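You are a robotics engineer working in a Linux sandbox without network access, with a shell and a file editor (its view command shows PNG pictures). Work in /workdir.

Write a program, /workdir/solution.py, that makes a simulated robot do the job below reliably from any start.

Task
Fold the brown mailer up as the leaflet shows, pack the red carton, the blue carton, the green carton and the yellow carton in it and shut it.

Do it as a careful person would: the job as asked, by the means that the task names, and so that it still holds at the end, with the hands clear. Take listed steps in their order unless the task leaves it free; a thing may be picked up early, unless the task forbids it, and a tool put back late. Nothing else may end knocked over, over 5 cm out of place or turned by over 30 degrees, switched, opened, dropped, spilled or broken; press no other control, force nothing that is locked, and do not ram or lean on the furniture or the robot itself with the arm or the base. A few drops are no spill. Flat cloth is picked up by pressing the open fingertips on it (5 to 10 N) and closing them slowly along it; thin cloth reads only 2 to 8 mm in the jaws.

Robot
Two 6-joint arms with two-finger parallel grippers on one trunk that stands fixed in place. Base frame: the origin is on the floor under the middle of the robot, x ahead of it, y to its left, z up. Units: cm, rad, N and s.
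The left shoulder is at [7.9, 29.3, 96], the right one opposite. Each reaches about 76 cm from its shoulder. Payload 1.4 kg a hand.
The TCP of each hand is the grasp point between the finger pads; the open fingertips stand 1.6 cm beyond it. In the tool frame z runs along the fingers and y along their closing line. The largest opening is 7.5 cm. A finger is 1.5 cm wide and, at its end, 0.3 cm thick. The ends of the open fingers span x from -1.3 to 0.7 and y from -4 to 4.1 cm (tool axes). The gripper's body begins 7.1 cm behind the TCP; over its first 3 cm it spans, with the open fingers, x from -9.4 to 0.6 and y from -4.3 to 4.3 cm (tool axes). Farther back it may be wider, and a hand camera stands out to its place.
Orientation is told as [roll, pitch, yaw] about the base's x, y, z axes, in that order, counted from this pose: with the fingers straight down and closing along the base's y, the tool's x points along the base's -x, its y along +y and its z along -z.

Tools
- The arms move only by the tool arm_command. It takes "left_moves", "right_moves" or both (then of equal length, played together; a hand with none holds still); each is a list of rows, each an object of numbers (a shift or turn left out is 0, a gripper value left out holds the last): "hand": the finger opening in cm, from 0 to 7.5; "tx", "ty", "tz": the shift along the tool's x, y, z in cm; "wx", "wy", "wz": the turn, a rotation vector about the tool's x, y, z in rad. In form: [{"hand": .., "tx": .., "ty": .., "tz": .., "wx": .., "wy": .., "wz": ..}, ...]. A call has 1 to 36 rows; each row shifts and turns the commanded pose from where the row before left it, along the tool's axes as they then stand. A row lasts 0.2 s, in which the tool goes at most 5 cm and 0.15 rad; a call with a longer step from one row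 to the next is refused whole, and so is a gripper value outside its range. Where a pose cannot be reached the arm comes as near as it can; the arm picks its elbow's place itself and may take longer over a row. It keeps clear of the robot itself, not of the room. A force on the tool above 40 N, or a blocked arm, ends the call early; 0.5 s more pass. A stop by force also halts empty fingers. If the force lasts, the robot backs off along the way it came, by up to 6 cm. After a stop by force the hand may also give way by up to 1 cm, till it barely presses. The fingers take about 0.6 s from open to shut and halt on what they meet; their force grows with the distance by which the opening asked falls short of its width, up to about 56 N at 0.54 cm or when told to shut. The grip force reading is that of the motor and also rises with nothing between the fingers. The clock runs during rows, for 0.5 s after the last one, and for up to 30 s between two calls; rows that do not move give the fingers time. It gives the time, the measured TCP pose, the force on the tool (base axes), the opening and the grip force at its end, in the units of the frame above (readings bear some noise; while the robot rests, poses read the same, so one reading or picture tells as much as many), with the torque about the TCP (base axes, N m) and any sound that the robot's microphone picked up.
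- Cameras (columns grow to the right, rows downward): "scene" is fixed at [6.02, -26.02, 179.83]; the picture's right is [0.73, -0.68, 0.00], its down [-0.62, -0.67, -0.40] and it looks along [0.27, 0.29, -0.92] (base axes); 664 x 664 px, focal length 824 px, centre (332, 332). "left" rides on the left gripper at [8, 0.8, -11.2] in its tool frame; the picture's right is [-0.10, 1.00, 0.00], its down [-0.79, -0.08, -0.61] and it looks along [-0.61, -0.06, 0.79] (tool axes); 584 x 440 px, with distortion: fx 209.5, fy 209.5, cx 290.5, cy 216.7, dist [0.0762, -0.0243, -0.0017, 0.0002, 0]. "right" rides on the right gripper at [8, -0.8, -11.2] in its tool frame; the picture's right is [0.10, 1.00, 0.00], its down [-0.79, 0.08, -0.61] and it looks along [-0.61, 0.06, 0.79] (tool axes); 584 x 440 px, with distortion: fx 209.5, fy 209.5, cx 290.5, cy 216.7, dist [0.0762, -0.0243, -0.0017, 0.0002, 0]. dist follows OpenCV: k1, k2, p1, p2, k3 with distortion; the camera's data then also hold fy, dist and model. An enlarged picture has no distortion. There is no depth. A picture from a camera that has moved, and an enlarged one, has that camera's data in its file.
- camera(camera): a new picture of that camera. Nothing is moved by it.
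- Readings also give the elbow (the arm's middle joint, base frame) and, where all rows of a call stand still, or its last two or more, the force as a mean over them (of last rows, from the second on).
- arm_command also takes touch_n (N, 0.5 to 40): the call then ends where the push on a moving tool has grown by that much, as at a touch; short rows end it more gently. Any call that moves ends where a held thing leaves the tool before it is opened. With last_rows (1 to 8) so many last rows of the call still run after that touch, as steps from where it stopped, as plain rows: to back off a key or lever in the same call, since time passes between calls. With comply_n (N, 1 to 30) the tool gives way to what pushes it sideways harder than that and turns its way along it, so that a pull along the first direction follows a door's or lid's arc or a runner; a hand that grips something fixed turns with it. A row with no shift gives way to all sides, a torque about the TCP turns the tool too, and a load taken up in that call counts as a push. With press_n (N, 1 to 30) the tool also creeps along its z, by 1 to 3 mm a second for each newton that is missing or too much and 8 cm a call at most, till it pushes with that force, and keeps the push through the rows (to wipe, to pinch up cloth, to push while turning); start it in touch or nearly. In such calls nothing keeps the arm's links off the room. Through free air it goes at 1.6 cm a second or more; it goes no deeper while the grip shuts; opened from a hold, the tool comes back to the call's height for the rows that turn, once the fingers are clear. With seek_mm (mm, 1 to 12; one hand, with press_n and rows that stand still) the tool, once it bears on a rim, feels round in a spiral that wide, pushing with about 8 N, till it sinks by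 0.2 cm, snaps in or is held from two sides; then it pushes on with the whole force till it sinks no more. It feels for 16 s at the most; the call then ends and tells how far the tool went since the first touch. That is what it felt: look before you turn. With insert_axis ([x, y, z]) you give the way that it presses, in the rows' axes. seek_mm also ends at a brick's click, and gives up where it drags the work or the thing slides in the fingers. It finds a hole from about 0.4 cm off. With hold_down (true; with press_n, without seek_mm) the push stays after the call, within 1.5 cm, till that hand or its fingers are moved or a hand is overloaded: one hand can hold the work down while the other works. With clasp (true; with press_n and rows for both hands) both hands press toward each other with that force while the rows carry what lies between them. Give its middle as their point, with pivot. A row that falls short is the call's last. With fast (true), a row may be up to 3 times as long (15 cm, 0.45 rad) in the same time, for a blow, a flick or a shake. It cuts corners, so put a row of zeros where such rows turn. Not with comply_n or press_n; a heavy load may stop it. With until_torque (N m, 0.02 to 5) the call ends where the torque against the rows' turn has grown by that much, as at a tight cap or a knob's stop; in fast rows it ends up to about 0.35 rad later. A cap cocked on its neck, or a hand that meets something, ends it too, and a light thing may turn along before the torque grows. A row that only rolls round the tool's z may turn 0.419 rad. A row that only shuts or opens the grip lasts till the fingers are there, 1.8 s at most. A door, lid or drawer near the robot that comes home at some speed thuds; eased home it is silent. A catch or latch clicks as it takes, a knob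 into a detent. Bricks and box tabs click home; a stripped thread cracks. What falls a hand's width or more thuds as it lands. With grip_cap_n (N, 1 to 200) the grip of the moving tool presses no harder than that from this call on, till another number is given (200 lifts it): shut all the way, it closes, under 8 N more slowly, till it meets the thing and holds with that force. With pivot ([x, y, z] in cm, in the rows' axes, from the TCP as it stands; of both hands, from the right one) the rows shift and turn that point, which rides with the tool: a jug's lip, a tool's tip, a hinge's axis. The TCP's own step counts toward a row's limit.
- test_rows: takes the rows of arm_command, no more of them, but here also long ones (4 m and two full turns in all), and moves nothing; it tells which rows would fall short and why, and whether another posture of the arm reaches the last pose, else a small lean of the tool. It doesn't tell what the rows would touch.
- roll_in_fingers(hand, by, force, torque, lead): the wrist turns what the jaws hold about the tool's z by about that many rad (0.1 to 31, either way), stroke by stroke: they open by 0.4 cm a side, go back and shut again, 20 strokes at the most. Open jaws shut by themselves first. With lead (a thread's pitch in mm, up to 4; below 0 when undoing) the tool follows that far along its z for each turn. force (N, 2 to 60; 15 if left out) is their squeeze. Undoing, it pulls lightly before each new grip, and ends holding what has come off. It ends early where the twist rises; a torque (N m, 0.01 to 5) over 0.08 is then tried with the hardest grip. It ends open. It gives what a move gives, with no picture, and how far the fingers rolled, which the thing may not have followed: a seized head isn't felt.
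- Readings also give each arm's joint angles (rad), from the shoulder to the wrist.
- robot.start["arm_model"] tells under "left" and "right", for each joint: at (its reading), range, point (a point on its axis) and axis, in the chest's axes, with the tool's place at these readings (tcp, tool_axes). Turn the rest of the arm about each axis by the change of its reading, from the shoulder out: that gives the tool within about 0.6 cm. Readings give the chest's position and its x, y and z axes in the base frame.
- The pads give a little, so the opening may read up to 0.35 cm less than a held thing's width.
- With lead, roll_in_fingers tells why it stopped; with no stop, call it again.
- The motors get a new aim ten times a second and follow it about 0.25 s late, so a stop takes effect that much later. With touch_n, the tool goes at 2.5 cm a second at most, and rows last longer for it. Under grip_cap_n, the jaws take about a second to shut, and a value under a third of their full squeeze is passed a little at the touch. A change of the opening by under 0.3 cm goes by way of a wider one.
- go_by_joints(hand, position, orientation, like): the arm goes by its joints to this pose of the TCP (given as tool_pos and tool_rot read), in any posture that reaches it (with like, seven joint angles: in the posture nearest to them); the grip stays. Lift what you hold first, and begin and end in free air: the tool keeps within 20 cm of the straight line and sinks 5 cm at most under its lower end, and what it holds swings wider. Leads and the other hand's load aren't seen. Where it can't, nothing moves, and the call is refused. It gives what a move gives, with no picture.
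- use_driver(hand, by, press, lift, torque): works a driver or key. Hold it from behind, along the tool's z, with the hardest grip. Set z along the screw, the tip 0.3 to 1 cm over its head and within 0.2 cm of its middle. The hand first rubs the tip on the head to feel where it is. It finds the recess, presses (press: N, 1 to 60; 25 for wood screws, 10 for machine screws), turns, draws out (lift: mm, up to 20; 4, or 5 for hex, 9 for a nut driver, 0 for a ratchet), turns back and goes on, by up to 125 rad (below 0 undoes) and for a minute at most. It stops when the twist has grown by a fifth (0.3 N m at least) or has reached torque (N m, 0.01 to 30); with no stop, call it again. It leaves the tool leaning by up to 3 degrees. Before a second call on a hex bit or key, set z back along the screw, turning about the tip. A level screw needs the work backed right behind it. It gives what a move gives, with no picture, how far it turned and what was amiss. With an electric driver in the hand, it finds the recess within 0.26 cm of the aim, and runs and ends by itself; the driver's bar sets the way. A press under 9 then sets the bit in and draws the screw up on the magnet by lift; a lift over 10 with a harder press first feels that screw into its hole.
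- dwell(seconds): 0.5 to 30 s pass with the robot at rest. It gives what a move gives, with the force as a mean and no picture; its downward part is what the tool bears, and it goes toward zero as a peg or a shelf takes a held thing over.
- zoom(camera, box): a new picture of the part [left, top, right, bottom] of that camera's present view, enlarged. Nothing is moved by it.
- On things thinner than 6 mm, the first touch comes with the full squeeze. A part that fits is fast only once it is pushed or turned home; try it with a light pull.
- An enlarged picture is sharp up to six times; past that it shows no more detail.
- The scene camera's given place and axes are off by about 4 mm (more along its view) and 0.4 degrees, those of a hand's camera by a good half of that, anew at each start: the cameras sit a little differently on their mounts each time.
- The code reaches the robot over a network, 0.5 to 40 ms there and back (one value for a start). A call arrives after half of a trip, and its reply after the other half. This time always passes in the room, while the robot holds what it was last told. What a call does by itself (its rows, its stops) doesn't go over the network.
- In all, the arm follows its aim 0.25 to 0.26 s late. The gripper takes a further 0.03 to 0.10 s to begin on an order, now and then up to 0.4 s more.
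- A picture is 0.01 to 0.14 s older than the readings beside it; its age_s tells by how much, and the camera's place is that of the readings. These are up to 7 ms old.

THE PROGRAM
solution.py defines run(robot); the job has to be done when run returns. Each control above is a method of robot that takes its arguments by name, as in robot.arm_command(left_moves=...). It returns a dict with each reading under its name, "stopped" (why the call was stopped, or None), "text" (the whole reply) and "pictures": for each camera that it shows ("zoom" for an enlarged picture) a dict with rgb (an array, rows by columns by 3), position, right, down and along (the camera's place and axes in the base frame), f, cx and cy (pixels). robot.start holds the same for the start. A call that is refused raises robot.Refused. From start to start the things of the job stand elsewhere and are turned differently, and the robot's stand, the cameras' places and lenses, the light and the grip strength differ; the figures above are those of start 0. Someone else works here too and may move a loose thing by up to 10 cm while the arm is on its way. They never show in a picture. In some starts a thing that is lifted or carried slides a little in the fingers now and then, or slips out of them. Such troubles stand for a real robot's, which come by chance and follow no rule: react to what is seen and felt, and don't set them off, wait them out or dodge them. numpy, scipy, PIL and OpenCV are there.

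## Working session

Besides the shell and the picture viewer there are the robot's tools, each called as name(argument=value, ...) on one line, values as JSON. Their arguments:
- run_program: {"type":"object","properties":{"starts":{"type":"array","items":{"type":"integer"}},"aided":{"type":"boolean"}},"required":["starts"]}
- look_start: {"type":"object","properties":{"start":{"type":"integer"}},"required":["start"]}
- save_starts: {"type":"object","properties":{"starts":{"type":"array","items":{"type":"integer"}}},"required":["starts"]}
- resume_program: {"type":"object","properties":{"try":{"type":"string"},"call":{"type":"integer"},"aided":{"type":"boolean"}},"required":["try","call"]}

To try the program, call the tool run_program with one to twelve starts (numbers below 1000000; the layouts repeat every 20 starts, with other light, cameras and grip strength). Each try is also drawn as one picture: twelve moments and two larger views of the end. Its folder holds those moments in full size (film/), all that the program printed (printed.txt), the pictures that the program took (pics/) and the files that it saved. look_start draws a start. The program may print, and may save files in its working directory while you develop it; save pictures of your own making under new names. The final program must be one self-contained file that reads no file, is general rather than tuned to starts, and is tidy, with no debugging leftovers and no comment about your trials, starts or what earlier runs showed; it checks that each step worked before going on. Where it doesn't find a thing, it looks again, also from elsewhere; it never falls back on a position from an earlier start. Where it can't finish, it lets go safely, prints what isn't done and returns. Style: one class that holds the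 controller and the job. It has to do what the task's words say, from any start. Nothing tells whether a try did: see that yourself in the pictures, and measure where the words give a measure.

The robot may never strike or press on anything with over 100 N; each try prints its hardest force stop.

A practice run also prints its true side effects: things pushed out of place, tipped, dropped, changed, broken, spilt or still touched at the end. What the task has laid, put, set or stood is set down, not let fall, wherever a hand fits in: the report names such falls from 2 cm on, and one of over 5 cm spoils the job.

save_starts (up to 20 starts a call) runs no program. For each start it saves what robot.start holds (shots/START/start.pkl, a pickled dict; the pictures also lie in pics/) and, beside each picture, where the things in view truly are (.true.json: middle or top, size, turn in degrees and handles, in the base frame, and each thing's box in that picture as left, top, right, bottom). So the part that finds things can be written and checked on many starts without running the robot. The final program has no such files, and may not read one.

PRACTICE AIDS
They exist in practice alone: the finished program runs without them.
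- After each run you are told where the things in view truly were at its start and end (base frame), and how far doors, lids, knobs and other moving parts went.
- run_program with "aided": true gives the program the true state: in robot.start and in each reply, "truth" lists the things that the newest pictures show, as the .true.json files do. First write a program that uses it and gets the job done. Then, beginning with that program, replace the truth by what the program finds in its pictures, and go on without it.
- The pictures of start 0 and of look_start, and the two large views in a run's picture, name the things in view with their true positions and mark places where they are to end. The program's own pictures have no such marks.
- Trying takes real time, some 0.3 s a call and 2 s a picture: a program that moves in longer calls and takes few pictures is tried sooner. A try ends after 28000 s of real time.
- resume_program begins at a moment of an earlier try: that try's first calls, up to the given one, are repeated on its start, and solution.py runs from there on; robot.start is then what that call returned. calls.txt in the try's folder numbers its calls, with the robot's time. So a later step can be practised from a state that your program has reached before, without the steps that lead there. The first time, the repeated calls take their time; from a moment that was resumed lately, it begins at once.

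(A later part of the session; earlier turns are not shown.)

run_program(starts=[20,22,29,32,33,36,38,39,31,26,34,30], aided=true)

```text
start 20: the program ran to its end; ended at 361 s after 276 calls; force stops 0; side effects: none; picture: runs/078_start20/film.png
truly, at the start (base frame, cm): brown mailer middle [23.4, 1.6, 74.1], turned -111.0 degrees; red carton middle [45.8, 15.9, 75.0], turned -175.0 degrees; brown mailer inside top [23.8, 1.4, 74.3], turned -111.0 degrees; blue carton middle [39.7, -17.5, 75.0], turned -94.0 degrees; green carton middle [49.7, 22.9, 75.0], turned 155.0 degrees; yellow carton middle [50.1, -17.6, 75.0], turned -53.0 degrees; brown mailer right lid wing middle [34.6, -13.1, 74.1], turned to 0.0 degrees (shut 90.0, open 0.0); brown mailer right back ear middle [26.8, -11.2, 74.1], turned to 0.0 degrees (shut 90.0, open 0.0); brown mailer lid middle [38.0, -4.1, 74.1], turned to -0.0 degrees (shut 90.0, open 0.0); brown mailer back wall middle [30.8, -1.3, 74.1], turned to -0.0 degrees (shut 90.0, open 0.0); brown mailer right outer wall middle [19.2, -9.2, 74.1], turned to -0.0 degrees (shut 90.0, open 0.0); brown mailer right wall top middle [18.1, -12.1, 74.1], turned to -0.0 degrees (shut 90.0, open 0.0); brown mailer right inner wall middle [17.0, -14.9, 74.1], turned to -0.0 degrees (shut 90.0, open 0.0); brown mailer tuck flap middle [44.9, -6.8, 74.1], turned to -0.0 degrees (shut 90.0, open 0.0); brown mailer left lid wing middle [41.6, 4.9, 74.1], turned to 0.0 degrees (shut 90.0, open 0.0); brown mailer left back ear middle [34.5, 8.8, 74.1], turned to 0.0 degrees (shut 90.0, open 0.0)
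truly, at the end (base frame, cm): brown mailer middle [37.9, 0.7, 74.2], turned -92.0 degrees; red carton middle [47.9, 18.7, 75.0], turned 155.0 degrees; brown mailer inside top [38.3, 0.7, 74.3], turned -92.0 degrees; blue carton middle [50.2, -10.2, 75.0], turned -36.0 degrees; green carton middle [49.9, 22.8, 75.0], turned 156.0 degrees; yellow carton middle [50.1, -17.6, 75.0], turned -53.0 degrees; brown mailer left inner wall middle [38.5, 18.4, 74.2], turned to 0.7 degrees (shut 90.0, open 0.0); brown mailer right inner wall middle [37.4, -17.0, 74.2], turned to 0.2 degrees (shut 90.0, open 0.0); brown mailer right lid wing middle [45.9, -9.3, 84.2], turned to 0.5 degrees (shut 90.0, open 0.0); brown mailer left wall top middle [38.4, 15.4, 74.2], turned to -0.8 degrees (shut 90.0, open 0.0); brown mailer right wall top middle [37.5, -14.0, 74.2], turned to 0.9 degrees (shut 90.0, open 0.0); brown mailer left lid wing middle [46.5, 10.1, 84.2], turned to -0.2 degrees (shut 90.0, open 0.0); brown mailer right back ear middle [44.2, -10.1, 76.4], turned to -17.1 degrees (shut 90.0, open 0.0); brown mailer left outer wall middle [38.3, 12.3, 74.2], turned to 0.7 degrees (shut 90.0, open 0.0); brown mailer right outer wall middle [37.6, -10.9, 74.2], turned to -0.0 degrees (shut 90.0, open 0.0); brown mailer left back ear middle [44.5, 11.2, 76.5], turned to -7.6 degrees (shut 90.0, open 0.0)
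truly, parts that move: brown mailer right lid wing turns from 90 (shut) to 0 (open) degrees: 0 at the start, 0 to 0.6 on the way, 0.5 at the end; brown mailer right back ear turns from 90 (shut) to 0 (open) degrees: 0 at the start, -22.2 to 0.3 on the way, -17.1 at the end; brown mailer lid turns from 90 (shut) to 0 (open) degrees: -0 at the start, -0.2 to 14.8 on the way, 0.9 at the end; brown mailer back wall turns from 90 (shut) to 0 (open) degrees: -0 at the start, -0.1 to 152.7 on the way, 72.2 at the end; brown mailer right outer wall turns from 90 (shut) to 0 (open) degrees: -0 at the start, -0.2 to 0.8 on the way, -0 at the end; brown mailer right wall top turns from 90 (shut) to 0 (open) degrees: -0 at the start, -0 to 1.1 on the way, 0.9 at the end; brown mailer right inner wall turns from 90 (shut) to 0 (open) degrees: -0 at the start, -0 to 0.2 on the way, 0.2 at the end; brown mailer tuck flap turns from 90 (shut) to 0 (open) degrees: -0 at the start, -0 to 0.8 on the way, 0.8 at the end

start 22: the program ran to its end; ended at 916 s after 611 calls; force stops 0; side effects: none; picture: runs/078_start22/film.png
truly, at the start (base frame, cm): brown mailer middle [39.9, 1.2, 74.1], turned -101.0 degrees; red carton middle [65.7, 11.1, 75.0], turned -68.0 degrees; brown mailer inside top [40.3, 1.2, 74.3], turned -101.0 degrees; blue carton middle [55.6, -19.8, 75.0], turned -169.0 degrees; green carton middle [53.4, 17.8, 75.0], turned 142.0 degrees; yellow carton middle [64.8, -20.6, 75.0], turned -136.0 degrees; brown mailer left front ear middle [34.3, 13.2, 74.1], turned to -0.0 degrees (shut 90.0, open 0.0); brown mailer front wall middle [32.2, 2.7, 74.1], turned to 0.0 degrees (shut 90.0, open 0.0); brown mailer left outer wall middle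 [42.1, 12.6, 74.1], turned to -0.0 degrees (shut 90.0, open 0.0); brown mailer left wall top middle [42.6, 15.7, 74.1], turned to -0.0 degrees (shut 90.0, open 0.0); brown mailer left inner wall middle [43.2, 18.6, 74.1], turned to -0.0 degrees (shut 90.0, open 0.0); brown mailer left back ear middle [49.5, 10.4, 74.1], turned to 0.0 degrees (shut 90.0, open 0.0); brown mailer right front ear middle [30.3, -7.9, 74.1], turned to -0.0 degrees (shut 90.0, open 0.0); brown mailer back wall middle [47.7, -0.2, 74.1], turned to -0.0 degrees (shut 90.0, open 0.0); brown mailer right outer wall middle [37.8, -10.2, 74.1], turned to -0.0 degrees (shut 90.0, open 0.0); brown mailer right wall top middle [37.2, -13.2, 74.1], turned to -0.0 degrees (shut 90.0, open 0.0)
truly, at the end (base frame, cm): brown mailer middle [37.2, 0.5, 74.1], turned -88.0 degrees; red carton middle [35.4, 3.9, 75.3], turned 91.0 degrees; brown mailer inside top [37.6, 0.5, 74.3], turned -88.0 degrees; blue carton middle [40.2, -2.5, 75.3], turned -85.0 degrees; green carton middle [40.1, 4.0, 75.3], turned 90.0 degrees; yellow carton middle [35.7, -3.0, 75.3], turned -86.0 degrees; brown mailer right wall top middle [37.5, -8.1, 79.7], turned to 80.9 degrees (shut 90.0, open 0.0); brown mailer left wall top middle [36.9, 9.0, 79.7], turned to 81.0 degrees (shut 90.0, open 0.0); brown mailer right outer wall middle [37.5, -8.4, 76.9], turned to 89.6 degrees (shut 90.0, open 0.0); brown mailer right front ear middle [34.4, -8.2, 76.9], turned to 89.4 degrees (shut 90.0, open 0.0); brown mailer right inner wall middle [37.5, -7.7, 77.1], turned to 98.3 degrees (shut 90.0, open 0.0); brown mailer left outer wall middle [36.9, 9.3, 76.9], turned to 89.6 degrees (shut 90.0, open 0.0); brown mailer right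 back ear middle [40.3, -7.9, 76.7], turned to 89.5 degrees (shut 90.0, open 0.0); brown mailer right lid wing middle [37.5, -7.1, 77.4], turned to 94.1 degrees (shut 90.0, open 0.0); brown mailer left back ear middle [39.8, 9.1, 76.7], turned to 89.5 degrees (shut 90.0, open 0.0); brown mailer left inner wall middle [36.9, 8.6, 77.1], turned to 98.2 degrees (shut 90.0, open 0.0)
truly, parts that move: brown mailer left front ear turns from 90 (shut) to 0 (open) degrees: -0 at the start, -40.2 to 146.9 on the way, 89.4 at the end; brown mailer front wall turns from 90 (shut) to 0 (open) degrees: 0 at the start, 0 to 151.4 on the way, 85.2 at the end; brown mailer left outer wall turns from 90 (shut) to 0 (open) degrees: -0 at the start, -0 to 90.5 on the way, 89.6 at the end; brown mailer left wall top turns from 90 (shut) to 0 (open) degrees: -0 at the start, -0 to 98.5 on the way, 81 at the end; brown mailer left inner wall turns from 90 (shut) to 0 (open) degrees: -0 at the start, -0 to 110.1 on the way, 98.2 at the end; brown mailer left back ear turns from 90 (shut) to 0 (open) degrees: 0 at the start, -21.9 to 142.9 on the way, 89.5 at the end; brown mailer right front ear turns from 90 (shut) to 0 (open) degrees: -0 at the start, -40.2 to 148.7 on the way, 89.4 at the end; brown mailer back wall turns from 90 (shut) to 0 (open) degrees: -0 at the start, -0.1 to 153.2 on the way, 91.4 at the end

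start 29: the program ran to its end; ended at 903 s after 620 calls; force stops 0; side effects: none; picture: runs/078_start29/film.png
truly, at the start (base frame, cm): brown mailer middle [35.4, 0.9, 74.1], turned -77.0 degrees; red carton middle [47.5, 28.6, 75.0], turned -169.0 degrees; brown mailer inside top [35.8, 1.0, 74.3], turned -77.0 degrees; blue carton middle [51.2, -15.0, 75.0], turned 146.0 degrees; green carton middle [56.9, 19.4, 75.0], turned 52.0 degrees; yellow carton middle [59.5, -12.0, 75.0], turned -178.0 degrees; brown mailer right inner wall middle [39.4, -16.3, 74.1], turned to -0.0 degrees (shut 90.0, open 0.0); brown mailer left inner wall middle [31.4, 18.1, 74.1], turned to -0.0 degrees (shut 90.0, open 0.0); brown mailer right wall top middle [38.8, -13.4, 74.1], turned to -0.0 degrees (shut 90.0, open 0.0); brown mailer right front ear middle [30.3, -11.3, 74.1], turned to -0.0 degrees (shut 90.0, open 0.0); brown mailer left wall top middle [32.1, 15.2, 74.1], turned to -0.0 degrees (shut 90.0, open 0.0); brown mailer right outer wall middle [38.1, -10.4, 74.1], turned to -0.0 degrees (shut 90.0, open 0.0)
truly, at the end (base frame, cm): brown mailer middle [37.8, 1.1, 74.1], turned -89.0 degrees; red carton middle [40.7, 4.6, 75.3], turned 92.0 degrees; brown mailer inside top [38.2, 1.1, 74.3], turned -89.0 degrees; blue carton middle [40.8, -2.0, 75.3], turned -87.0 degrees; yellow carton middle [36.2, -2.3, 75.3], turned -88.0 degrees; brown mailer right wall top middle [37.8, -7.4, 79.7], turned to 81.1 degrees (shut 90.0, open 0.0); brown mailer left wall top middle [37.7, 9.6, 79.7], turned to 81.5 degrees (shut 90.0, open 0.0); brown mailer right outer wall middle [37.8, -7.7, 76.9], turned to 89.5 degrees (shut 90.0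, open 0.0); brown mailer right front ear middle [34.7, -7.4, 77.0], turned to 89.4 degrees (shut 90.0, open 0.0); brown mailer right inner wall middle [37.8, -7.0, 77.1], turned to 98.1 degrees (shut 90.0, open 0.0); brown mailer left outer wall middle [37.7, 10.0, 76.9], turned to 89.5 degrees (shut 90.0, open 0.0); brown mailer right back ear middle [40.7, -7.4, 76.7], turned to 89.5 degrees (shut 90.0, open 0.0); brown mailer right lid wing middle [37.9, -6.5, 77.4], turned to 93.2 degrees (shut 90.0, open 0.0); brown mailer left inner wall middle [37.7, 9.3, 77.1], turned to 97.7 degrees (shut 90.0, open 0.0); brown mailer left front ear middle [34.5, 9.6, 77.0], turned to 89.4 degrees (shut 90.0, open 0.0); brown mailer left back ear middle [40.5, 9.7, 76.7], turned to 89.5 degrees (shut 90.0, open 0.0)
truly, parts that move: brown mailer right inner wall turns from 90 (shut) to 0 (open) degrees: -0 at the start, -0 to 111.6 on the way, 98.1 at the end; brown mailer left inner wall turns from 90 (shut) to 0 (open) degrees: -0 at the start, -0 to 111.2 on the way, 97.7 at the end; brown mailer right wall top turns from 90 (shut) to 0 (open) degrees: -0 at the start, -0.9 to 99 on the way, 81.1 at the end; brown mailer right front ear turns from 90 (shut) to 0 (open) degrees: -0 at the start, -32.4 to 145.9 on the way, 89.4 at the end; brown mailer left wall top turns from 90 (shut) to 0 (open) degrees: -0 at the start, -0 to 98.7 on the way, 81.5 at the end; brown mailer right outer wall turns from 90 (shut) to 0 (open) degrees: -0 at the start, -0.2 to 90.5 on the way, 89.5 at the end; brown mailer left outer wall turns from 90 (shut) to 0 (open) degrees: -0 at the start, -0 to 90.5 on the way, 89.5 at the end; brown mailer left back ear turns from 90 (shut) to 0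 (open) degrees: 0 at the start, -9.8 to 144.2 on the way, 89.5 at the end

start 32: the program ran to its end; ended at 1027 s after 722 calls; force stops 0; side effects: none; picture: runs/078_start32/film.png
truly, at the start (base frame, cm): brown mailer middle [27.7, 10.7, 74.1], turned -103.0 degrees; red carton middle [42.8, 28.2, 75.0], turned 33.0 degrees; brown mailer inside top [28.1, 10.6, 74.3], turned -103.0 degrees; blue carton middle [36.8, -13.5, 75.0], turned -172.0 degrees; green carton middle [55.4, 18.9, 75.0], turned 92.0 degrees; yellow carton middle [51.9, -12.0, 75.0], turned 164.0 degrees; brown mailer left outer wall middle [30.4, 22.0, 74.1], turned to -0.0 degrees (shut 90.0, open 0.0); brown mailer left wall top middle [31.1, 25.0, 74.1], turned to -0.0 degrees (shut 90.0, open 0.0); brown mailer left back ear middle [37.7, 19.3, 74.1], turned to 0.0 degrees (shut 90.0, open 0.0); brown mailer left inner wall middle [31.8, 27.9, 74.1], turned to -0.0 degrees (shut 90.0, open 0.0); brown mailer left front ear middle [22.6, 22.9, 74.1], turned to -0.0 degrees (shut 90.0, open 0.0); brown mailer left lid wing middle [45.2, 16.5, 74.1], turned to 0.0 degrees (shut 90.0, open 0.0); brown mailer back wall middle [35.4, 8.8, 74.1], turned to -0.0 degrees (shut 90.0, open 0.0); brown mailer front wall middle [20.1, 12.5, 74.1], turned to 0.0 degrees (shut 90.0, open 0.0); brown mailer lid middle [42.9, 7.1, 74.1], turned to -0.0 degrees (shut 90.0, open 0.0); brown mailer right back ear middle [32.8, -1.6, 74.1], turned to 0.0 degrees (shut 90.0, open 0.0)
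truly, at the end (base frame, cm): brown mailer middle [37.2, 1.7, 74.1], turned -88.0 degrees; red carton middle [40.1, 5.3, 75.3], turned -92.0 degrees; brown mailer inside top [37.6, 1.8, 74.3], turned -88.0 degrees; blue carton middle [40.2, -1.5, 75.3], turned -86.0 degrees; green carton middle [35.4, 5.1, 75.3], turned 90.0 degrees; yellow carton middle [35.5, -1.4, 75.3], turned -87.0 degrees; brown mailer left wall top middle [36.9, 10.3, 79.7], turned to 80.8 degrees (shut 90.0, open 0.0); brown mailer right wall top middle [37.4, -6.8, 79.7], turned to 81.7 degrees (shut 90.0, open 0.0); brown mailer left outer wall middle [36.9, 10.6, 76.9], turned to 89.6 degrees (shut 90.0, open 0.0); brown mailer right outer wall middle [37.4, -7.1, 76.9], turned to 89.5 degrees (shut 90.0, open 0.0); brown mailer right front ear middle [34.3, -6.9, 76.9], turned to 89.4 degrees (shut 90.0, open 0.0); brown mailer left inner wall middle [36.9, 9.9, 77.1], turned to 98.4 degrees (shut 90.0, open 0.0); brown mailer left back ear middle [39.8, 10.3, 76.7], turned to 89.5 degrees (shut 90.0, open 0.0); brown mailer right inner wall middle [37.4, -6.4, 77.1], turned to 97.4 degrees (shut 90.0, open 0.0); brown mailer left front ear middle [33.8, 10.2, 76.9], turned to 89.4 degrees (shut 90.0, open 0.0); brown mailer right lid wing middle [37.5, -5.9, 77.4], turned to 91.2 degrees (shut 90.0, open 0.0)
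truly, parts that move: brown mailer left outer wall turns from 90 (shut) to 0 (open) degrees: -0 at the start, -0 to 90.5 on the way, 89.6 at the end; brown mailer left wall top turns from 90 (shut) to 0 (open) degrees: -0 at the start, -0 to 98.6 on the way, 80.8 at the end; brown mailer left back ear turns from 90 (shut) to 0 (open) degrees: 0 at the start, -19.4 to 146.3 on the way, 89.5 at the end; brown mailer left inner wall turns from 90 (shut) to 0 (open) degrees: -0 at the start, -0 to 111 on the way, 98.4 at the end; brown mailer left front ear turns from 90 (shut) to 0 (open) degrees: -0 at the start, -33.1 to 144.3 on the way, 89.4 at the end; brown mailer left lid wing turns from 90 (shut) to 0 (open) degrees: 0 at the start, 0 to 162.8 on the way, 93.3 at the end; brown mailer back wall turns from 90 (shut) to 0 (open) degrees: -0 at the start, -0.3 to 151.3 on the way, 91.4 at the end; brown mailer front wall turns from 90 (shut) to 0 (open) degrees: 0 at the start, 0 to 149.8 on the way, 85.9 at the end

start 33: the program ran to its end; ended at 867 s after 768 calls; force stops 0; side effects: none; picture: runs/078_start33/film.png
truly, at the start (base frame, cm): brown mailer middle [29.3, 9.2, 74.1], turned -120.0 degrees; red carton middle [45.3, 19.9, 75.0], turned -70.0 degrees; brown mailer inside top [29.7, 9.0, 74.3], turned -120.0 degrees; blue carton middle [40.2, -19.1, 75.0], turned 75.0 degrees; green carton middle [51.7, 22.2, 75.0], turned -101.0 degrees; yellow carton middle [48.0, -14.7, 75.0], turned 172.0 degrees; brown mailer right back ear middle [30.8, -3.9, 74.1], turned to 0.0 degrees (shut 90.0, open 0.0); brown mailer left outer wall middle [35.1, 19.3, 74.1], turned to -0.0 degrees (shut 90.0, open 0.0); brown mailer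 right wall top middle [22.1, -3.5, 74.1], turned to -0.0 degrees (shut 90.0, open 0.0); brown mailer left wall top middle [36.6, 22.0, 74.1], turned to -0.0 degrees (shut 90.0, open 0.0); brown mailer right outer wall middle [23.6, -0.8, 74.1], turned to -0.0 degrees (shut 90.0, open 0.0); brown mailer right inner wall middle [20.6, -6.1, 74.1], turned to -0.0 degrees (shut 90.0, open 0.0); brown mailer left back ear middle [41.4, 14.7, 74.1], turned to 0.0 degrees (shut 90.0, open 0.0); brown mailer left inner wall middle [38.1, 24.6, 74.1], turned to -0.0 degrees (shut 90.0, open 0.0); brown mailer right lid wing middle [38.2, -7.0, 74.1], turned to 0.0 degrees (shut 90.0, open 0.0); brown mailer left front ear middle [27.9, 22.4, 74.1], turned to -0.0 degrees (shut 90.0, open 0.0)
truly, at the end (base frame, cm): brown mailer middle [36.1, 7.8, 74.1], turned -92.0 degrees; red carton middle [46.5, 18.6, 75.0], turned -78.0 degrees; brown mailer inside top [36.5, 7.8, 74.3], turned -92.0 degrees; blue carton middle [39.1, 4.2, 75.3], turned 88.0 degrees; green carton middle [52.1, 25.2, 75.0], turned -102.0 degrees; yellow carton middle [34.5, 4.6, 75.3], turned -91.0 degrees; brown mailer right lid wing middle [41.5, -2.0, 84.7], turned to 0.2 degrees (shut 90.0, open 0.0); brown mailer left lid wing middle [42.1, 17.4, 84.7], turned to 0.1 degrees (shut 90.0, open 0.0); brown mailer left wall top middle [36.4, 16.4, 79.7], turned to 80.3 degrees (shut 90.0, open 0.0); brown mailer right wall top middle [35.8, -0.7, 79.7], turned to 80.4 degrees (shut 90.0, open 0.0); brown mailer left outer wall middle [36.4, 16.7, 76.9], turned to 89.5 degrees (shut 90.0, open 0.0); brown mailer right outer wall middle [35.8, -1.0, 76.9], turned to 89.5 degrees (shut 90.0, open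 0.0); brown mailer left front ear middle [33.3, 16.4, 76.8], turned to 89.4 degrees (shut 90.0, open 0.0); brown mailer left inner wall middle [36.3, 16.0, 77.1], turned to 98.8 degrees (shut 90.0, open 0.0); brown mailer right back ear middle [38.9, -0.8, 76.9], turned to 89.4 degrees (shut 90.0, open 0.0); brown mailer left back ear middle [39.5, 16.3, 76.9], turned to 89.4 degrees (shut 90.0, open 0.0)
truly, parts that move: brown mailer right back ear turns from 90 (shut) to 0 (open) degrees: 0 at the start, -19 to 142.1 on the way, 89.4 at the end; brown mailer left outer wall turns from 90 (shut) to 0 (open) degrees: -0 at the start, -0.1 to 90.5 on the way, 89.5 at the end; brown mailer right wall top turns from 90 (shut) to 0 (open) degrees: -0 at the start, -0.9 to 98.4 on the way, 80.4 at the end; brown mailer left wall top turns from 90 (shut) to 0 (open) degrees: -0 at the start, -1 to 98.3 on the way, 80.3 at the end; brown mailer right outer wall turns from 90 (shut) to 0 (open) degrees: -0 at the start, -0.1 to 90.5 on the way, 89.5 at the end; brown mailer right inner wall turns from 90 (shut) to 0 (open) degrees: -0 at the start, -0 to 110.8 on the way, 98.7 at the end; brown mailer left back ear turns from 90 (shut) to 0 (open) degrees: 0 at the start, -40.9 to 140 on the way, 89.4 at the end; brown mailer left inner wall turns from 90 (shut) to 0 (open) degrees: -0 at the start, -0 to 110.3 on the way, 98.8 at the end

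start 36: the program ran to its end; ended at 946 s after 637 calls; force stops 0; side effects: none; picture: runs/078_start36/film.png
truly, at the start (base frame, cm): brown mailer middle [33.6, -13.1, 74.1], turned -75.0 degrees; red carton middle [60.9, -0.1, 75.0], turned -74.0 degrees; brown mailer inside top [34.0, -13.0, 74.3], turned -75.0 degrees; blue carton middle [50.7, -31.8, 75.0], turned 146.0 degrees; green carton middle [50.4, 14.0, 75.0], turned 139.0 degrees; yellow carton middle [56.0, -25.2, 75.0], turned 179.0 degrees; brown mailer right wall top middle [37.4, -27.3, 74.1], turned to -0.0 degrees (shut 90.0, open 0.0); brown mailer right outer wall middle [36.6, -24.3, 74.1], turned to -0.0 degrees (shut 90.0, open 0.0); brown mailer right inner wall middle [38.2, -30.2, 74.1], turned to -0.0 degrees (shut 90.0, open 0.0); brown mailer right back ear middle [43.9, -21.4, 74.1], turned to 0.0 degrees (shut 90.0, open 0.0); brown mailer right front ear middle [28.9, -25.4, 74.1], turned to -0.0 degrees (shut 90.0, open 0.0); brown mailer right lid wing middle [51.3, -18.4, 74.1], turned to 0.0 degrees (shut 90.0, open 0.0); brown mailer back wall middle [41.3, -11.0, 74.1], turned to -0.0 degrees (shut 90.0, open 0.0); brown mailer front wall middle [26.0, -15.1, 74.1], turned to 0.0 degrees (shut 90.0, open 0.0); brown mailer lid middle [48.7, -9.0, 74.1], turned to -0.0 degrees (shut 90.0, open 0.0); brown mailer left back ear middle [38.3, -0.7, 74.1], turned to 0.0 degrees (shut 90.0, open 0.0)
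truly, at the end (base frame, cm): brown mailer middle [37.4, -1.4, 74.1], turned -91.0 degrees; red carton middle [36.0, 2.1, 75.3], turned -93.0 degrees; brown mailer inside top [37.8, -1.4, 74.3], turned -91.0 degrees; blue carton middle [40.4, -5.1, 75.3], turned -89.0 degrees; green carton middle [40.8, 2.1, 75.3], turned 88.0 degrees; yellow carton middle [35.6, -4.9, 75.3], turned -89.0 degrees; brown mailer left wall top middle [37.5, 7.1, 79.7], turned to 80.7 degrees (shut 90.0, open 0.0); brown mailer right wall top middle [37.3, -9.9, 79.7], turned to 80.4 degrees (shut 90.0, open 0.0); brown mailer left outer wall middle [37.5, 7.5, 76.9], turned to 89.6 degrees (shut 90.0, open 0.0); brown mailer right outer wall middle [37.3, -10.2, 76.9], turned to 89.6 degrees (shut 90.0, open 0.0); brown mailer left inner wall middle [37.5, 6.8, 77.1], turned to 98.4 degrees (shut 90.0, open 0.0); brown mailer left front ear middle [34.4, 7.2, 76.9], turned to 89.4 degrees (shut 90.0, open 0.0); brown mailer left back ear middle [40.4, 7.1, 76.7], turned to 89.5 degrees (shut 90.0, open 0.0); brown mailer left lid wing middle [37.6, 6.1, 77.4], turned to 95.4 degrees (shut 90.0, open 0.0); brown mailer right inner wall middle [37.3, -9.5, 77.1], turned to 98.8 degrees (shut 90.0, open 0.0); brown mailer right front ear middle [34.2, -9.9, 76.9], turned to 89.4 degrees (shut 90.0, open 0.0)
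truly, parts that move: brown mailer right wall top turns from 90 (shut) to 0 (open) degrees: -0 at the start, -0 to 98.3 on the way, 80.4 at the end; brown mailer right outer wall turns from 90 (shut) to 0 (open) degrees: -0 at the start, -0 to 90.5 on the way, 89.6 at the end; brown mailer right inner wall turns from 90 (shut) to 0 (open) degrees: -0 at the start, -0 to 110.2 on the way, 98.8 at the end; brown mailer right back ear turns from 90 (shut) to 0 (open) degrees: 0 at the start, -54.7 to 144.4 on the way, 89.5 at the end; brown mailer right front ear turns from 90 (shut) to 0 (open) degrees: -0 at the start, -40.3 to 144.7 on the way, 89.4 at the end; brown mailer right lid wing turns from 90 (shut) to 0 (open) degrees: 0 at the start, 0 to 163.9 on the way, 93.7 at the end; brown mailer back wall turns from 90 (shut) to 0 (open) degrees: -0 at the start, -0.1 to 155.7 on the way, 91.4 at the end; brown mailer front wall turns from 90 (shut) to 0 (open) degrees: 0 at the start, 0 to 151.8 on the way, 86 at the end

start 38: the program ran to its end; ended at 974 s after 642 calls; force stops 0; side effects: none; picture: runs/078_start38/film.png
truly, at the start (base frame, cm): brown mailer middle [33.4, -9.3, 74.1], turned -99.0 degrees; red carton middle [45.1, 9.4, 75.0], turned -80.0 degrees; brown mailer inside top [33.8, -9.4, 74.3], turned -99.0 degrees; blue carton middle [41.1, -29.3, 75.0], turned 29.0 degrees; green carton middle [53.5, 6.1, 75.0], turned 137.0 degrees; yellow carton middle [51.9, -29.0, 75.0], turned -134.0 degrees; brown mailer right outer wall middle [31.6, -20.8, 74.1], turned to -0.0 degrees (shut 90.0, open 0.0); brown mailer right wall top middle [31.1, -23.8, 74.1], turned to -0.0 degrees (shut 90.0, open 0.0);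 brown mailer right inner wall middle [30.7, -26.8, 74.1], turned to -0.0 degrees (shut 90.0, open 0.0); brown mailer right back ear middle [39.4, -21.1, 74.1], turned to 0.0 degrees (shut 90.0, open 0.0); brown mailer right front ear middle [24.1, -18.7, 74.1], turned to -0.0 degrees (shut 90.0, open 0.0); brown mailer back wall middle [41.3, -10.6, 74.1], turned to -0.0 degrees (shut 90.0, open 0.0); brown mailer right lid wing middle [47.4, -21.4, 74.1], turned to 0.0 degrees (shut 90.0, open 0.0); brown mailer front wall middle [25.7, -8.1, 74.1], turned to 0.0 degrees (shut 90.0, open 0.0); brown mailer lid middle [48.9, -11.8, 74.1], turned to -0.0 degrees (shut 90.0, open 0.0); brown mailer left outer wall middle [35.3, 2.1, 74.1], turned to -0.0 degrees (shut 90.0, open 0.0)
truly, at the end (base frame, cm): brown mailer middle [36.6, -8.3, 74.1], turned -90.0 degrees; red carton middle [35.3, -4.8, 75.3], turned -93.0 degrees; brown mailer inside top [37.0, -8.3, 74.3], turned -90.0 degrees; blue carton middle [39.8, -12.0, 75.3], turned 90.0 degrees; yellow carton middle [35.3, -11.6, 75.3], turned -94.0 degrees; brown mailer left wall top middle [36.5, 0.2, 79.7], turned to 80.7 degrees (shut 90.0, open 0.0); brown mailer right wall top middle [36.7, -16.8, 79.7], turned to 81.5 degrees (shut 90.0, open 0.0); brown mailer left outer wall middle [36.5, 0.6, 76.9], turned to 89.6 degrees (shut 90.0, open 0.0); brown mailer left inner wall middle [36.5, -0.1, 77.1], turned to 98.5 degrees (shut 90.0, open 0.0); brown mailer left front ear middle [33.4, 0.2, 76.9], turned to 89.4 degrees (shut 90.0, open 0.0); brown mailer left back ear middle [39.4, 0.2, 76.7], turned to 89.5 degrees (shut 90.0, open 0.0); brown mailer right outer wall middle [36.7, -17.1, 76.9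], turned to 89.5 degrees (shut 90.0, open 0.0); brown mailer left lid wing middle [36.6, -0.7, 77.4], turned to 92.7 degrees (shut 90.0, open 0.0); brown mailer right inner wall middle [36.7, -16.4, 77.1], turned to 97.7 degrees (shut 90.0, open 0.0); brown mailer right front ear middle [33.6, -16.8, 76.9], turned to 89.4 degrees (shut 90.0, open 0.0); brown mailer right back ear middle [39.5, -16.8, 76.7], turned to 89.5 degrees (shut 90.0, open 0.0)
truly, parts that move: brown mailer right outer wall turns from 90 (shut) to 0 (open) degrees: -0 at the start, -0.1 to 90.5 on the way, 89.5 at the end; brown mailer right wall top turns from 90 (shut) to 0 (open) degrees: -0 at the start, -0 to 98.4 on the way, 81.5 at the end; brown mailer right inner wall turns from 90 (shut) to 0 (open) degrees: -0 at the start, -0 to 110.8 on the way, 97.7 at the end; brown mailer right back ear turns from 90 (shut) to 0 (open) degrees: 0 at the start, -8.8 to 138.7 on the way, 89.5 at the end; brown mailer right front ear turns from 90 (shut) to 0 (open) degrees: -0 at the start, -36.8 to 145.2 on the way, 89.4 at the end; brown mailer back wall turns from 90 (shut) to 0 (open) degrees: -0 at the start, -0 to 151.9 on the way, 91.4 at the end; brown mailer right lid wing turns from 90 (shut) to 0 (open) degrees: 0 at the start, 0 to 162.7 on the way, 93.2 at the end; brown mailer front wall turns from 90 (shut) to 0 (open) degrees: 0 at the start, 0 to 150.7 on the way, 86.1 at the end

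start 39: the program ran to its end; ended at 996 s after 651 calls; force stops 0; side effects: none; picture: runs/078_start39/film.png
truly, at the start (base frame, cm): brown mailer middle [29.7, -9.1, 74.1], turned -85.0 degrees; red carton middle [41.4, 10.7, 75.0], turned 49.0 degrees; brown mailer inside top [30.1, -9.0, 74.3], turned -85.0 degrees; blue carton middle [55.4, -19.9, 75.0], turned 113.0 degrees; green carton middle [52.7, 12.2, 75.0], turned -22.0 degrees; yellow carton middle [45.1, -26.6, 75.0], turned -92.0 degrees; brown mailer right outer wall middle [30.8, -20.6, 74.1], turned to -0.0 degrees (shut 90.0, open 0.0); brown mailer left wall top middle [28.4, 5.5, 74.1], turned to -0.0 degrees (shut 90.0, open 0.0); brown mailer left inner wall middle [28.1, 8.5, 74.1], turned to -0.0 degrees (shut 90.0, open 0.0); brown mailer right back ear middle [38.5, -19.0, 74.1], turned to 0.0 degrees (shut 90.0, open 0.0); brown mailer right wall top middle [31.1, -23.7, 74.1], turned to -0.0 degrees (shut 90.0, open 0.0); brown mailer left outer wall middle [28.7, 2.5, 74.1], turned to -0.0 degrees (shut 90.0, open 0.0); brown mailer left back ear middle [36.5, 2.3, 74.1], turned to 0.0 degrees (shut 90.0, open 0.0); brown mailer right inner wall middle [31.4, -26.7, 74.1], turned to -0.0 degrees (shut 90.0, open 0.0); brown mailer right front ear middle [23.0, -20.5, 74.1], turned to -0.0 degrees (shut 90.0, open 0.0); brown mailer back wall middle [37.6, -8.3, 74.1], turned to -0.0 degrees (shut 90.0, open 0.0)
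truly, at the end (base frame, cm): brown mailer middle [38.2, -2.4, 74.1], turned -91.0 degrees; red carton middle [36.6, 0.8, 75.3], turned -90.0 degrees; brown mailer inside top [38.6, -2.4, 74.3], turned -91.0 degrees; blue carton middle [36.8, -6.1, 75.3], turned 91.0 degrees; green carton middle [41.1, 0.8, 75.3], turned -93.0 degrees; yellow carton middle [41.5, -6.0, 75.3], turned -91.0 degrees; brown mailer left wall top middle [38.3, 6.2, 79.7], turned to 79.9 degrees (shut 90.0, open 0.0); brown mailer right wall top middle [38.1, -10.9, 79.7], turned to 80.2 degrees (shut 90.0, open 0.0); brown mailer left outer wall middle [38.3, 6.5, 76.9], turned to 89.6 degrees (shut 90.0, open 0.0); brown mailer right outer wall middle [38.1, -11.2, 76.9], turned to 89.6 degrees (shut 90.0, open 0.0); brown mailer left front ear middle [35.2, 6.2, 77.0], turned to 89.4 degrees (shut 90.0, open 0.0); brown mailer left inner wall middle [38.3, 5.8, 77.1], turned to 99.2 degrees (shut 90.0, open 0.0); brown mailer right inner wall middle [38.1, -10.5, 77.1], turned to 98.9 degrees (shut 90.0, open 0.0); brown mailer right back ear middle [40.9, -10.9, 76.7], turned to 89.5 degrees (shut 90.0, open 0.0); brown mailer right front ear middle [34.9, -10.8, 77.0], turned to 89.4 degrees (shut 90.0, open 0.0); brown mailer left back ear middle [41.2, 6.1, 76.7], turned to 89.5 degrees (shut 90.0, open 0.0)
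truly, parts that move: brown mailer right outer wall turns from 90 (shut) to 0 (open) degrees: -0 at the start, -0 to 90.5 on the way, 89.6 at the end; brown mailer left wall top turns from 90 (shut) to 0 (open) degrees: -0 at the start, -0.9 to 98.5 on the way, 79.9 at the end; brown mailer left inner wall turns from 90 (shut) to 0 (open) degrees: -0 at the start, -0 to 113.4 on the way, 99.2 at the end; brown mailer right back ear turns from 90 (shut) to 0 (open) degrees: 0 at the start, -10.2 to 143.5 on the way, 89.5 at the end; brown mailer right wall top turns from 90 (shut) to 0 (open) degrees: -0 at the start, -0 to 98.8 on the way, 80.2 at the end; brown mailer left outer wall turns from 90 (shut) to 0 (open) degrees: -0 at the start, -0 to 90.5 on the way, 89.6 at the end; brown mailer left back ear turns from 90 (shut) to 0 (open) degrees: 0 at the start, -43.8 to 149.1 on the way, 89.5 at the end; brown mailer right inner wall turns from 90 (shut) to 0 (open) degrees: -0 at the start, -0 to 110.9 on the way, 98.9 at the end

start 31: the program ran to its end; ended at 891 s after 591 calls; force stops 0; side effects: none; picture: runs/078_start31/film.png
truly, at the start (base frame, cm): brown mailer middle [43.8, 0.8, 74.1], turned -76.0 degrees; red carton middle [52.0, 22.7, 75.0], turned -72.0 degrees; brown mailer inside top [44.1, 0.9, 74.3], turned -76.0 degrees; blue carton middle [36.7, -21.5, 75.0], turned -22.0 degrees; green carton middle [61.3, 21.0, 75.0], turned -130.0 degrees; yellow carton middle [59.0, -12.7, 75.0], turned -166.0 degrees; brown mailer left inner wall middle [39.5, 18.0, 74.1], turned to -0.0 degrees (shut 90.0, open 0.0); brown mailer left wall top middle [40.2, 15.1, 74.1], turned to -0.0 degrees (shut 90.0, open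 0.0); brown mailer right front ear middle [38.8, -11.5, 74.1], turned to -0.0 degrees (shut 90.0, open 0.0); brown mailer left outer wall middle [41.0, 12.1, 74.1], turned to -0.0 degrees (shut 90.0, open 0.0); brown mailer left front ear middle [33.6, 9.3, 74.1], turned to -0.0 degrees (shut 90.0, open 0.0); brown mailer right wall top middle [47.3, -13.5, 74.1], turned to -0.0 degrees (shut 90.0, open 0.0); brown mailer right inner wall middle [48.0, -16.4, 74.1], turned to -0.0 degrees (shut 90.0, open 0.0); brown mailer right outer wall middle [46.5, -10.5, 74.1], turned to -0.0 degrees (shut 90.0, open 0.0); brown mailer left back ear middle [48.7, 13.1, 74.1], turned to 0.0 degrees (shut 90.0, open 0.0); brown mailer front wall middle [36.1, -1.1, 74.1], turned to 0.0 degrees (shut 90.0, open 0.0)
truly, at the end (base frame, cm): brown mailer middle [39.4, 3.5, 74.1], turned -89.0 degrees; red carton middle [42.5, 7.1, 75.3], turned -89.0 degrees; brown mailer inside top [39.8, 3.5, 74.3], turned -89.0 degrees; blue carton middle [42.5, 0.6, 75.3], turned 95.0 degrees; green carton middle [38.1, 6.9, 75.3], turned 88.0 degrees; yellow carton middle [38.0, -0.2, 75.3], turned -89.0 degrees; brown mailer left wall top middle [39.3, 12.0, 79.7], turned to 81.9 degrees (shut 90.0, open 0.0); brown mailer right wall top middle [39.6, -5.0, 79.7], turned to 81.1 degrees (shut 90.0, open 0.0); brown mailer left outer wall middle [39.3, 12.3, 76.9], turned to 89.5 degrees (shut 90.0, open 0.0); brown mailer right outer wall middle [39.6, -5.4, 76.9], turned to 89.5 degrees (shut 90.0, open 0.0); brown mailer left inner wall middle [39.3, 11.6, 77.1], turned to 97.3 degrees (shut 90.0, open 0.0); brown mailer left back ear middle [42.1, 12.0, 76.7], turned to 89.5 degrees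 (shut 90.0, open 0.0); brown mailer left front ear middle [36.2, 11.9, 76.9], turned to 89.4 degrees (shut 90.0, open 0.0); brown mailer right front ear middle [36.5, -5.1, 76.9], turned to 89.4 degrees (shut 90.0, open 0.0); brown mailer right inner wall middle [39.6, -4.7, 77.1], turned to 98.1 degrees (shut 90.0, open 0.0); brown mailer left lid wing middle [39.4, 11.0, 77.4], turned to 95.8 degrees (shut 90.0, open 0.0)
truly, parts that move: brown mailer left inner wall turns from 90 (shut) to 0 (open) degrees: -0 at the start, -0 to 106 on the way, 97.3 at the end; brown mailer left wall top turns from 90 (shut) to 0 (open) degrees: -0 at the start, -0 to 99 on the way, 81.9 at the end; brown mailer right front ear turns from 90 (shut) to 0 (open) degrees: -0 at the start, -68.4 to 144.6 on the way, 89.4 at the end; brown mailer left outer wall turns from 90 (shut) to 0 (open) degrees: -0 at the start, -0.1 to 90.5 on the way, 89.5 at the end; brown mailer left front ear turns from 90 (shut) to 0 (open) degrees: -0 at the start, -68.4 to 144.6 on the way, 89.4 at the end; brown mailer right wall top turns from 90 (shut) to 0 (open) degrees: -0 at the start, -1 to 98.9 on the way, 81.1 at the end; brown mailer right inner wall turns from 90 (shut) to 0 (open) degrees: -0 at the start, -0 to 110.3 on the way, 98.1 at the end; brown mailer right outer wall turns from 90 (shut) to 0 (open) degrees: -0 at the start, -0 to 90.5 on the way, 89.5 at the end

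start 26: the program ran to its end; ended at 998 s after 685 calls; force stops 0; side effects: none; picture: runs/078_start26/film.png
truly, at the start (base frame, cm): brown mailer middle [32.4, 2.1, 74.1], turned -100.0 degrees; red carton middle [44.3, 18.9, 75.0], turned -96.0 degrees; brown mailer inside top [32.8, 2.0, 74.3], turned -100.0 degrees; blue carton middle [42.2, -16.4, 75.0], turned -178.0 degrees; green carton middle [54.6, 18.0, 75.0], turned -107.0 degrees; yellow carton middle [53.7, -17.7, 75.0], turned 48.0 degrees; brown mailer right wall top middle [29.9, -12.4, 74.1], turned to -0.0 degrees (shut 90.0, open 0.0); brown mailer right inner wall middle [29.4, -15.4, 74.1], turned to -0.0 degrees (shut 90.0, open 0.0); brown mailer right outer wall middle [30.4, -9.4, 74.1], turned to -0.0 degrees (shut 90.0, open 0.0); brown mailer right back ear middle [38.2, -9.8, 74.1], turned to 0.0 degrees (shut 90.0, open 0.0); brown mailer right front ear middle [22.9, -7.2, 74.1], turned to -0.0 degrees (shut 90.0, open 0.0); brown mailer right lid wing middle [46.2, -10.1, 74.1], turned to 0.0 degrees (shut 90.0, open 0.0); brown mailer back wall middle [40.2, 0.7, 74.1], turned to -0.0 degrees (shut 90.0, open 0.0); brown mailer front wall middle [24.6, 3.4, 74.1], turned to 0.0 degrees (shut 90.0, open 0.0); brown mailer lid middle [47.8, -0.5, 74.1], turned to -0.0 degrees (shut 90.0, open 0.0); brown mailer left outer wall middle [34.3, 13.5, 74.1], turned to -0.0 degrees (shut 90.0, open 0.0)
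truly, at the end (base frame, cm): brown mailer middle [37.4, 1.3, 74.1], turned -88.0 degrees; red carton middle [40.2, 4.7, 75.3], turned -92.0 degrees; brown mailer inside top [37.8, 1.4, 74.3], turned -88.0 degrees; blue carton middle [40.8, -1.8, 75.3], turned -87.0 degrees; yellow carton middle [35.8, -2.1, 75.3], turned 94.0 degrees; brown mailer right wall top middle [37.7, -7.2, 79.7], turned to 81.3 degrees (shut 90.0, open 0.0); brown mailer left wall top middle [37.1, 9.9, 79.7], turned to 81.1 degrees (shut 90.0, open 0.0); brown mailer right outer wall middle [37.7, -7.5, 76.9], turned to 89.5 degrees (shut 90.0, open 0.0); brown mailer left outer wall middle [37.1, 10.2, 76.9], turned to 89.5 degrees (shut 90.0, open 0.0); brown mailer right front ear middle [34.6, -7.3, 76.9], turned to 89.4 degrees (shut 90.0, open 0.0); brown mailer right inner wall middle [37.7, -6.8, 77.1], turned to 97.8 degrees (shut 90.0, open 0.0); brown mailer left back ear middle [40.0, 10.0, 76.7], turned to 89.5 degrees (shut 90.0, open 0.0); brown mailer left inner wall middle [37.1, 9.5, 77.1], turned to 98.1 degrees (shut 90.0, open 0.0); brown mailer left front ear middle [34.0, 9.7, 76.9], turned to 89.4 degrees (shut 90.0, open 0.0); brown mailer right lid wing middle [37.8, -6.3, 77.4], turned to 91.0 degrees (shut 90.0, open 0.0); brown mailer right back ear middle [40.6, -7.1, 76.7], turned to 89.5 degrees (shut 90.0, open 0.0)
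truly, parts that move: brown mailer right wall top turns from 90 (shut) to 0 (open) degrees: -0 at the start, -0.9 to 97.9 on the way, 81.3 at the end; brown mailer right inner wall turns from 90 (shut) to 0 (open) degrees: -0 at the start, -0 to 110.8 on the way, 97.8 at the end; brown mailer right outer wall turns from 90 (shut) to 0 (open) degrees: -0 at the start, -0.5 to 90.5 on the way, 89.5 at the end; brown mailer right back ear turns from 90 (shut) to 0 (open) degrees: 0 at the start, -52.6 to 140.7 on the way, 89.5 at the end; brown mailer right front ear turns from 90 (shut) to 0 (open) degrees: -0 at the start, -30.9 to 144.9 on the way, 89.4 at the end; brown mailer right lid wing turns from 90 (shut) to 0 (open) degrees: 0 at the start, -0.9 to 159.3 on the way, 91 at the end; brown mailer back wall turns from 90 (shut) to 0 (open) degrees: -0 at the start, -0 to 154.6 on the way, 91.4 at the end; brown mailer front wall turns from 90 (shut) to 0 (open) degrees: 0 at the start, 0 to 149.4 on the way, 85.5 at the end

start 34: the program ran to its end; ended at 977 s after 644 calls; force stops 0; side effects: none; picture: runs/078_start34/film.png
truly, at the start (base frame, cm): brown mailer middle [33.5, 0.3, 74.1], turned -83.0 degrees; red carton middle [50.5, 20.3, 75.0], turned -134.0 degrees; brown mailer inside top [33.9, 0.3, 74.3], turned -83.0 degrees; blue carton middle [49.8, -21.6, 75.0], turned 89.0 degrees; green carton middle [58.0, 20.4, 75.0], turned 83.0 degrees; yellow carton middle [55.6, -16.1, 75.0], turned -110.0 degrees; brown mailer right inner wall middle [35.6, -17.3, 74.1], turned to -0.0 degrees (shut 90.0, open 0.0); brown mailer right wall top middle [35.3, -14.3, 74.1], turned to -0.0 degrees (shut 90.0, open 0.0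); brown mailer right outer wall middle [34.9, -11.3, 74.1], turned to -0.0 degrees (shut 90.0, open 0.0); brown mailer right back ear middle [42.5, -9.4, 74.1], turned to 0.0 degrees (shut 90.0, open 0.0); brown mailer right front ear middle [27.1, -11.3, 74.1], turned to -0.0 degrees (shut 90.0, open 0.0); brown mailer right lid wing middle [50.3, -7.4, 74.1], turned to 0.0 degrees (shut 90.0, open 0.0); brown mailer front wall middle [25.7, -0.7, 74.1], turned to 0.0 degrees (shut 90.0, open 0.0); brown mailer back wall middle [41.3, 1.2, 74.1], turned to -0.0 degrees (shut 90.0, open 0.0); brown mailer lid middle [49.0, 2.2, 74.1], turned to -0.0 degrees (shut 90.0, open 0.0); brown mailer tuck flap middle [56.3, 3.1, 74.1], turned to -0.0 degrees (shut 90.0, open 0.0)
truly, at the end (base frame, cm): brown mailer middle [37.5, 0.4, 74.1], turned -88.0 degrees; red carton middle [40.5, 3.7, 75.3], turned 92.0 degrees; brown mailer inside top [37.9, 0.4, 74.3], turned -88.0 degrees; blue carton middle [40.8, -3.1, 75.3], turned 94.0 degrees; yellow carton middle [36.2, -3.3, 75.3], turned -87.0 degrees; brown mailer right wall top middle [37.8, -8.1, 79.7], turned to 81.0 degrees (shut 90.0, open 0.0); brown mailer left wall top middle [37.2, 8.9, 79.7], turned to 79.9 degrees (shut 90.0, open 0.0); brown mailer right outer wall middle [37.9, -8.4, 76.9], turned to 89.6 degrees (shut 90.0, open 0.0); brown mailer right front ear middle [34.7, -8.2, 77.0], turned to 89.4 degrees (shut 90.0, open 0.0); brown mailer left outer wall middle [37.2, 9.3, 76.9], turned to 89.6 degrees (shut 90.0, open 0.0); brown mailer right inner wall middle [37.8, -7.7, 77.1], turned to 98.2 degrees (shut 90.0, open 0.0); brown mailer right lid wing middle [37.9, -7.1, 77.4], turned to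 93.7 degrees (shut 90.0, open 0.0); brown mailer right back ear middle [40.7, -8.0, 76.7], turned to 89.5 degrees (shut 90.0, open 0.0); brown mailer left inner wall middle [37.3, 8.6, 77.1], turned to 99.2 degrees (shut 90.0, open 0.0); brown mailer left back ear middle [40.1, 9.0, 76.7], turned to 89.5 degrees (shut 90.0, open 0.0); brown mailer left front ear middle [34.1, 8.8, 77.0], turned to 89.4 degrees (shut 90.0, open 0.0)
truly, parts that move: brown mailer right inner wall turns from 90 (shut) to 0 (open) degrees: -0 at the start, -0 to 110.5 on the way, 98.2 at the end; brown mailer right wall top turns from 90 (shut) to 0 (open) degrees: -0 at the start, -1 to 98.6 on the way, 81 at the end; brown mailer right outer wall turns from 90 (shut) to 0 (open) degrees: -0 at the start, -0.2 to 90.5 on the way, 89.6 at the end; brown mailer right back ear turns from 90 (shut) to 0 (open) degrees: 0 at the start, -38.4 to 141.1 on the way, 89.5 at the end; brown mailer right front ear turns from 90 (shut) to 0 (open) degrees: -0 at the start, -28 to 148.4 on the way, 89.4 at the end; brown mailer right lid wing turns from 90 (shut) to 0 (open) degrees: 0 at the start, -0.5 to 163.6 on the way, 93.7 at the end; brown mailer front wall turns from 90 (shut) to 0 (open) degrees: 0 at the start, 0 to 148.7 on the way, 84.6 at the end; brown mailer back wall turns from 90 (shut) to 0 (open) degrees: -0 at the start, -0.1 to 151.1 on the way, 91.4 at the end

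start 30: the program ran to its end; ended at 972 s after 650 calls; force stops 0; side effects: none; picture: runs/078_start30/film.png
truly, at the start (base frame, cm): brown mailer middle [41.6, 9.3, 74.1], turned -115.0 degrees; red carton middle [54.9, 30.6, 75.0], turned 147.0 degrees; brown mailer inside top [41.9, 9.1, 74.3], turned -115.0 degrees; blue carton middle [47.2, -12.3, 75.0], turned 166.0 degrees; green carton middle [58.8, 19.8, 75.0], turned -65.0 degrees; yellow carton middle [61.2, -12.1, 75.0], turned -148.0 degrees; brown mailer left front ear middle [39.0, 22.3, 74.1], turned to -0.0 degrees (shut 90.0, open 0.0); brown mailer right inner wall middle [34.2, -6.8, 74.1], turned to -0.0 degrees (shut 90.0, open 0.0); brown mailer left inner wall middle [48.9, 25.4, 74.1], turned to -0.0 degrees (shut 90.0, open 0.0); brown mailer left wall top middle [47.7, 22.6, 74.1], turned to -0.0 degrees (shut 90.0, open 0.0)
truly, at the end (base frame, cm): brown mailer middle [37.8, 2.2, 74.1], turned -88.0 degrees; red carton middle [40.8, 5.9, 75.3], turned 91.0 degrees; brown mailer inside top [38.2, 2.2, 74.3], turned -88.0 degrees; blue carton middle [36.4, -1.2, 75.3], turned 92.0 degrees; green carton middle [36.2, 5.5, 75.3], turned -88.0 degrees; yellow carton middle [41.0, -1.2, 75.3], turned -86.0 degrees; brown mailer left wall top middle [37.5, 10.7, 79.7], turned to 82.3 degrees (shut 90.0, open 0.0); brown mailer right wall top middle [38.2, -6.3, 79.7], turned to 80.8 degrees (shut 90.0, open 0.0); brown mailer left outer wall middle [37.5, 11.0, 76.9], turned to 89.5 degrees (shut 90.0, open 0.0); brown mailer left inner wall middle [37.5, 10.3, 77.1], turned to 96.9 degrees (shut 90.0, open 0.0); brown mailer left back ear middle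 [40.3, 10.8, 76.7], turned to 89.5 degrees (shut 90.0, open 0.0); brown mailer right outer wall middle [38.2, -6.6, 76.9], turned to 89.6 degrees (shut 90.0, open 0.0); brown mailer left front ear middle [34.4, 10.6, 76.9], turned to 89.4 degrees (shut 90.0, open 0.0); brown mailer left lid wing middle [37.6, 9.8, 77.4], turned to 93.4 degrees (shut 90.0, open 0.0); brown mailer right front ear middle [35.1, -6.4, 76.9], turned to 89.4 degrees (shut 90.0, open 0.0); brown mailer right inner wall middle [38.2, -5.9, 77.1], turned to 98.4 degrees (shut 90.0, open 0.0)
truly, parts that move: brown mailer left front ear turns from 90 (shut) to 0 (open) degrees: -0 at the start, -68.5 to 144.1 on the way, 89.4 at the end; brown mailer right inner wall turns from 90 (shut) to 0 (open) degrees: -0 at the start, -0 to 111.1 on the way, 98.4 at the end; brown mailer left inner wall turns from 90 (shut) to 0 (open) degrees: -0 at the start, -0 to 106.4 on the way, 96.9 at the end; brown mailer left wall top turns from 90 (shut) to 0 (open) degrees: -0 at the start, -0 to 98.7 on the way, 82.3 at the end; brown mailer left outer wall turns from 90 (shut) to 0 (open) degrees: -0 at the start, -0 to 90.5 on the way, 89.5 at the end; brown mailer front wall turns from 90 (shut) to 0 (open) degrees: 0 at the start, 0 to 159.8 on the way, 86 at the end; brown mailer left back ear turns from 90 (shut) to 0 (open) degrees: 0 at the start, -48 to 144.2 on the way, 89.5 at the end; brown mailer back wall turns from 90 (shut) to 0 (open) degrees: -0 at the start, -0.1 to 155.2 on the way, 91.4 at the end
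```

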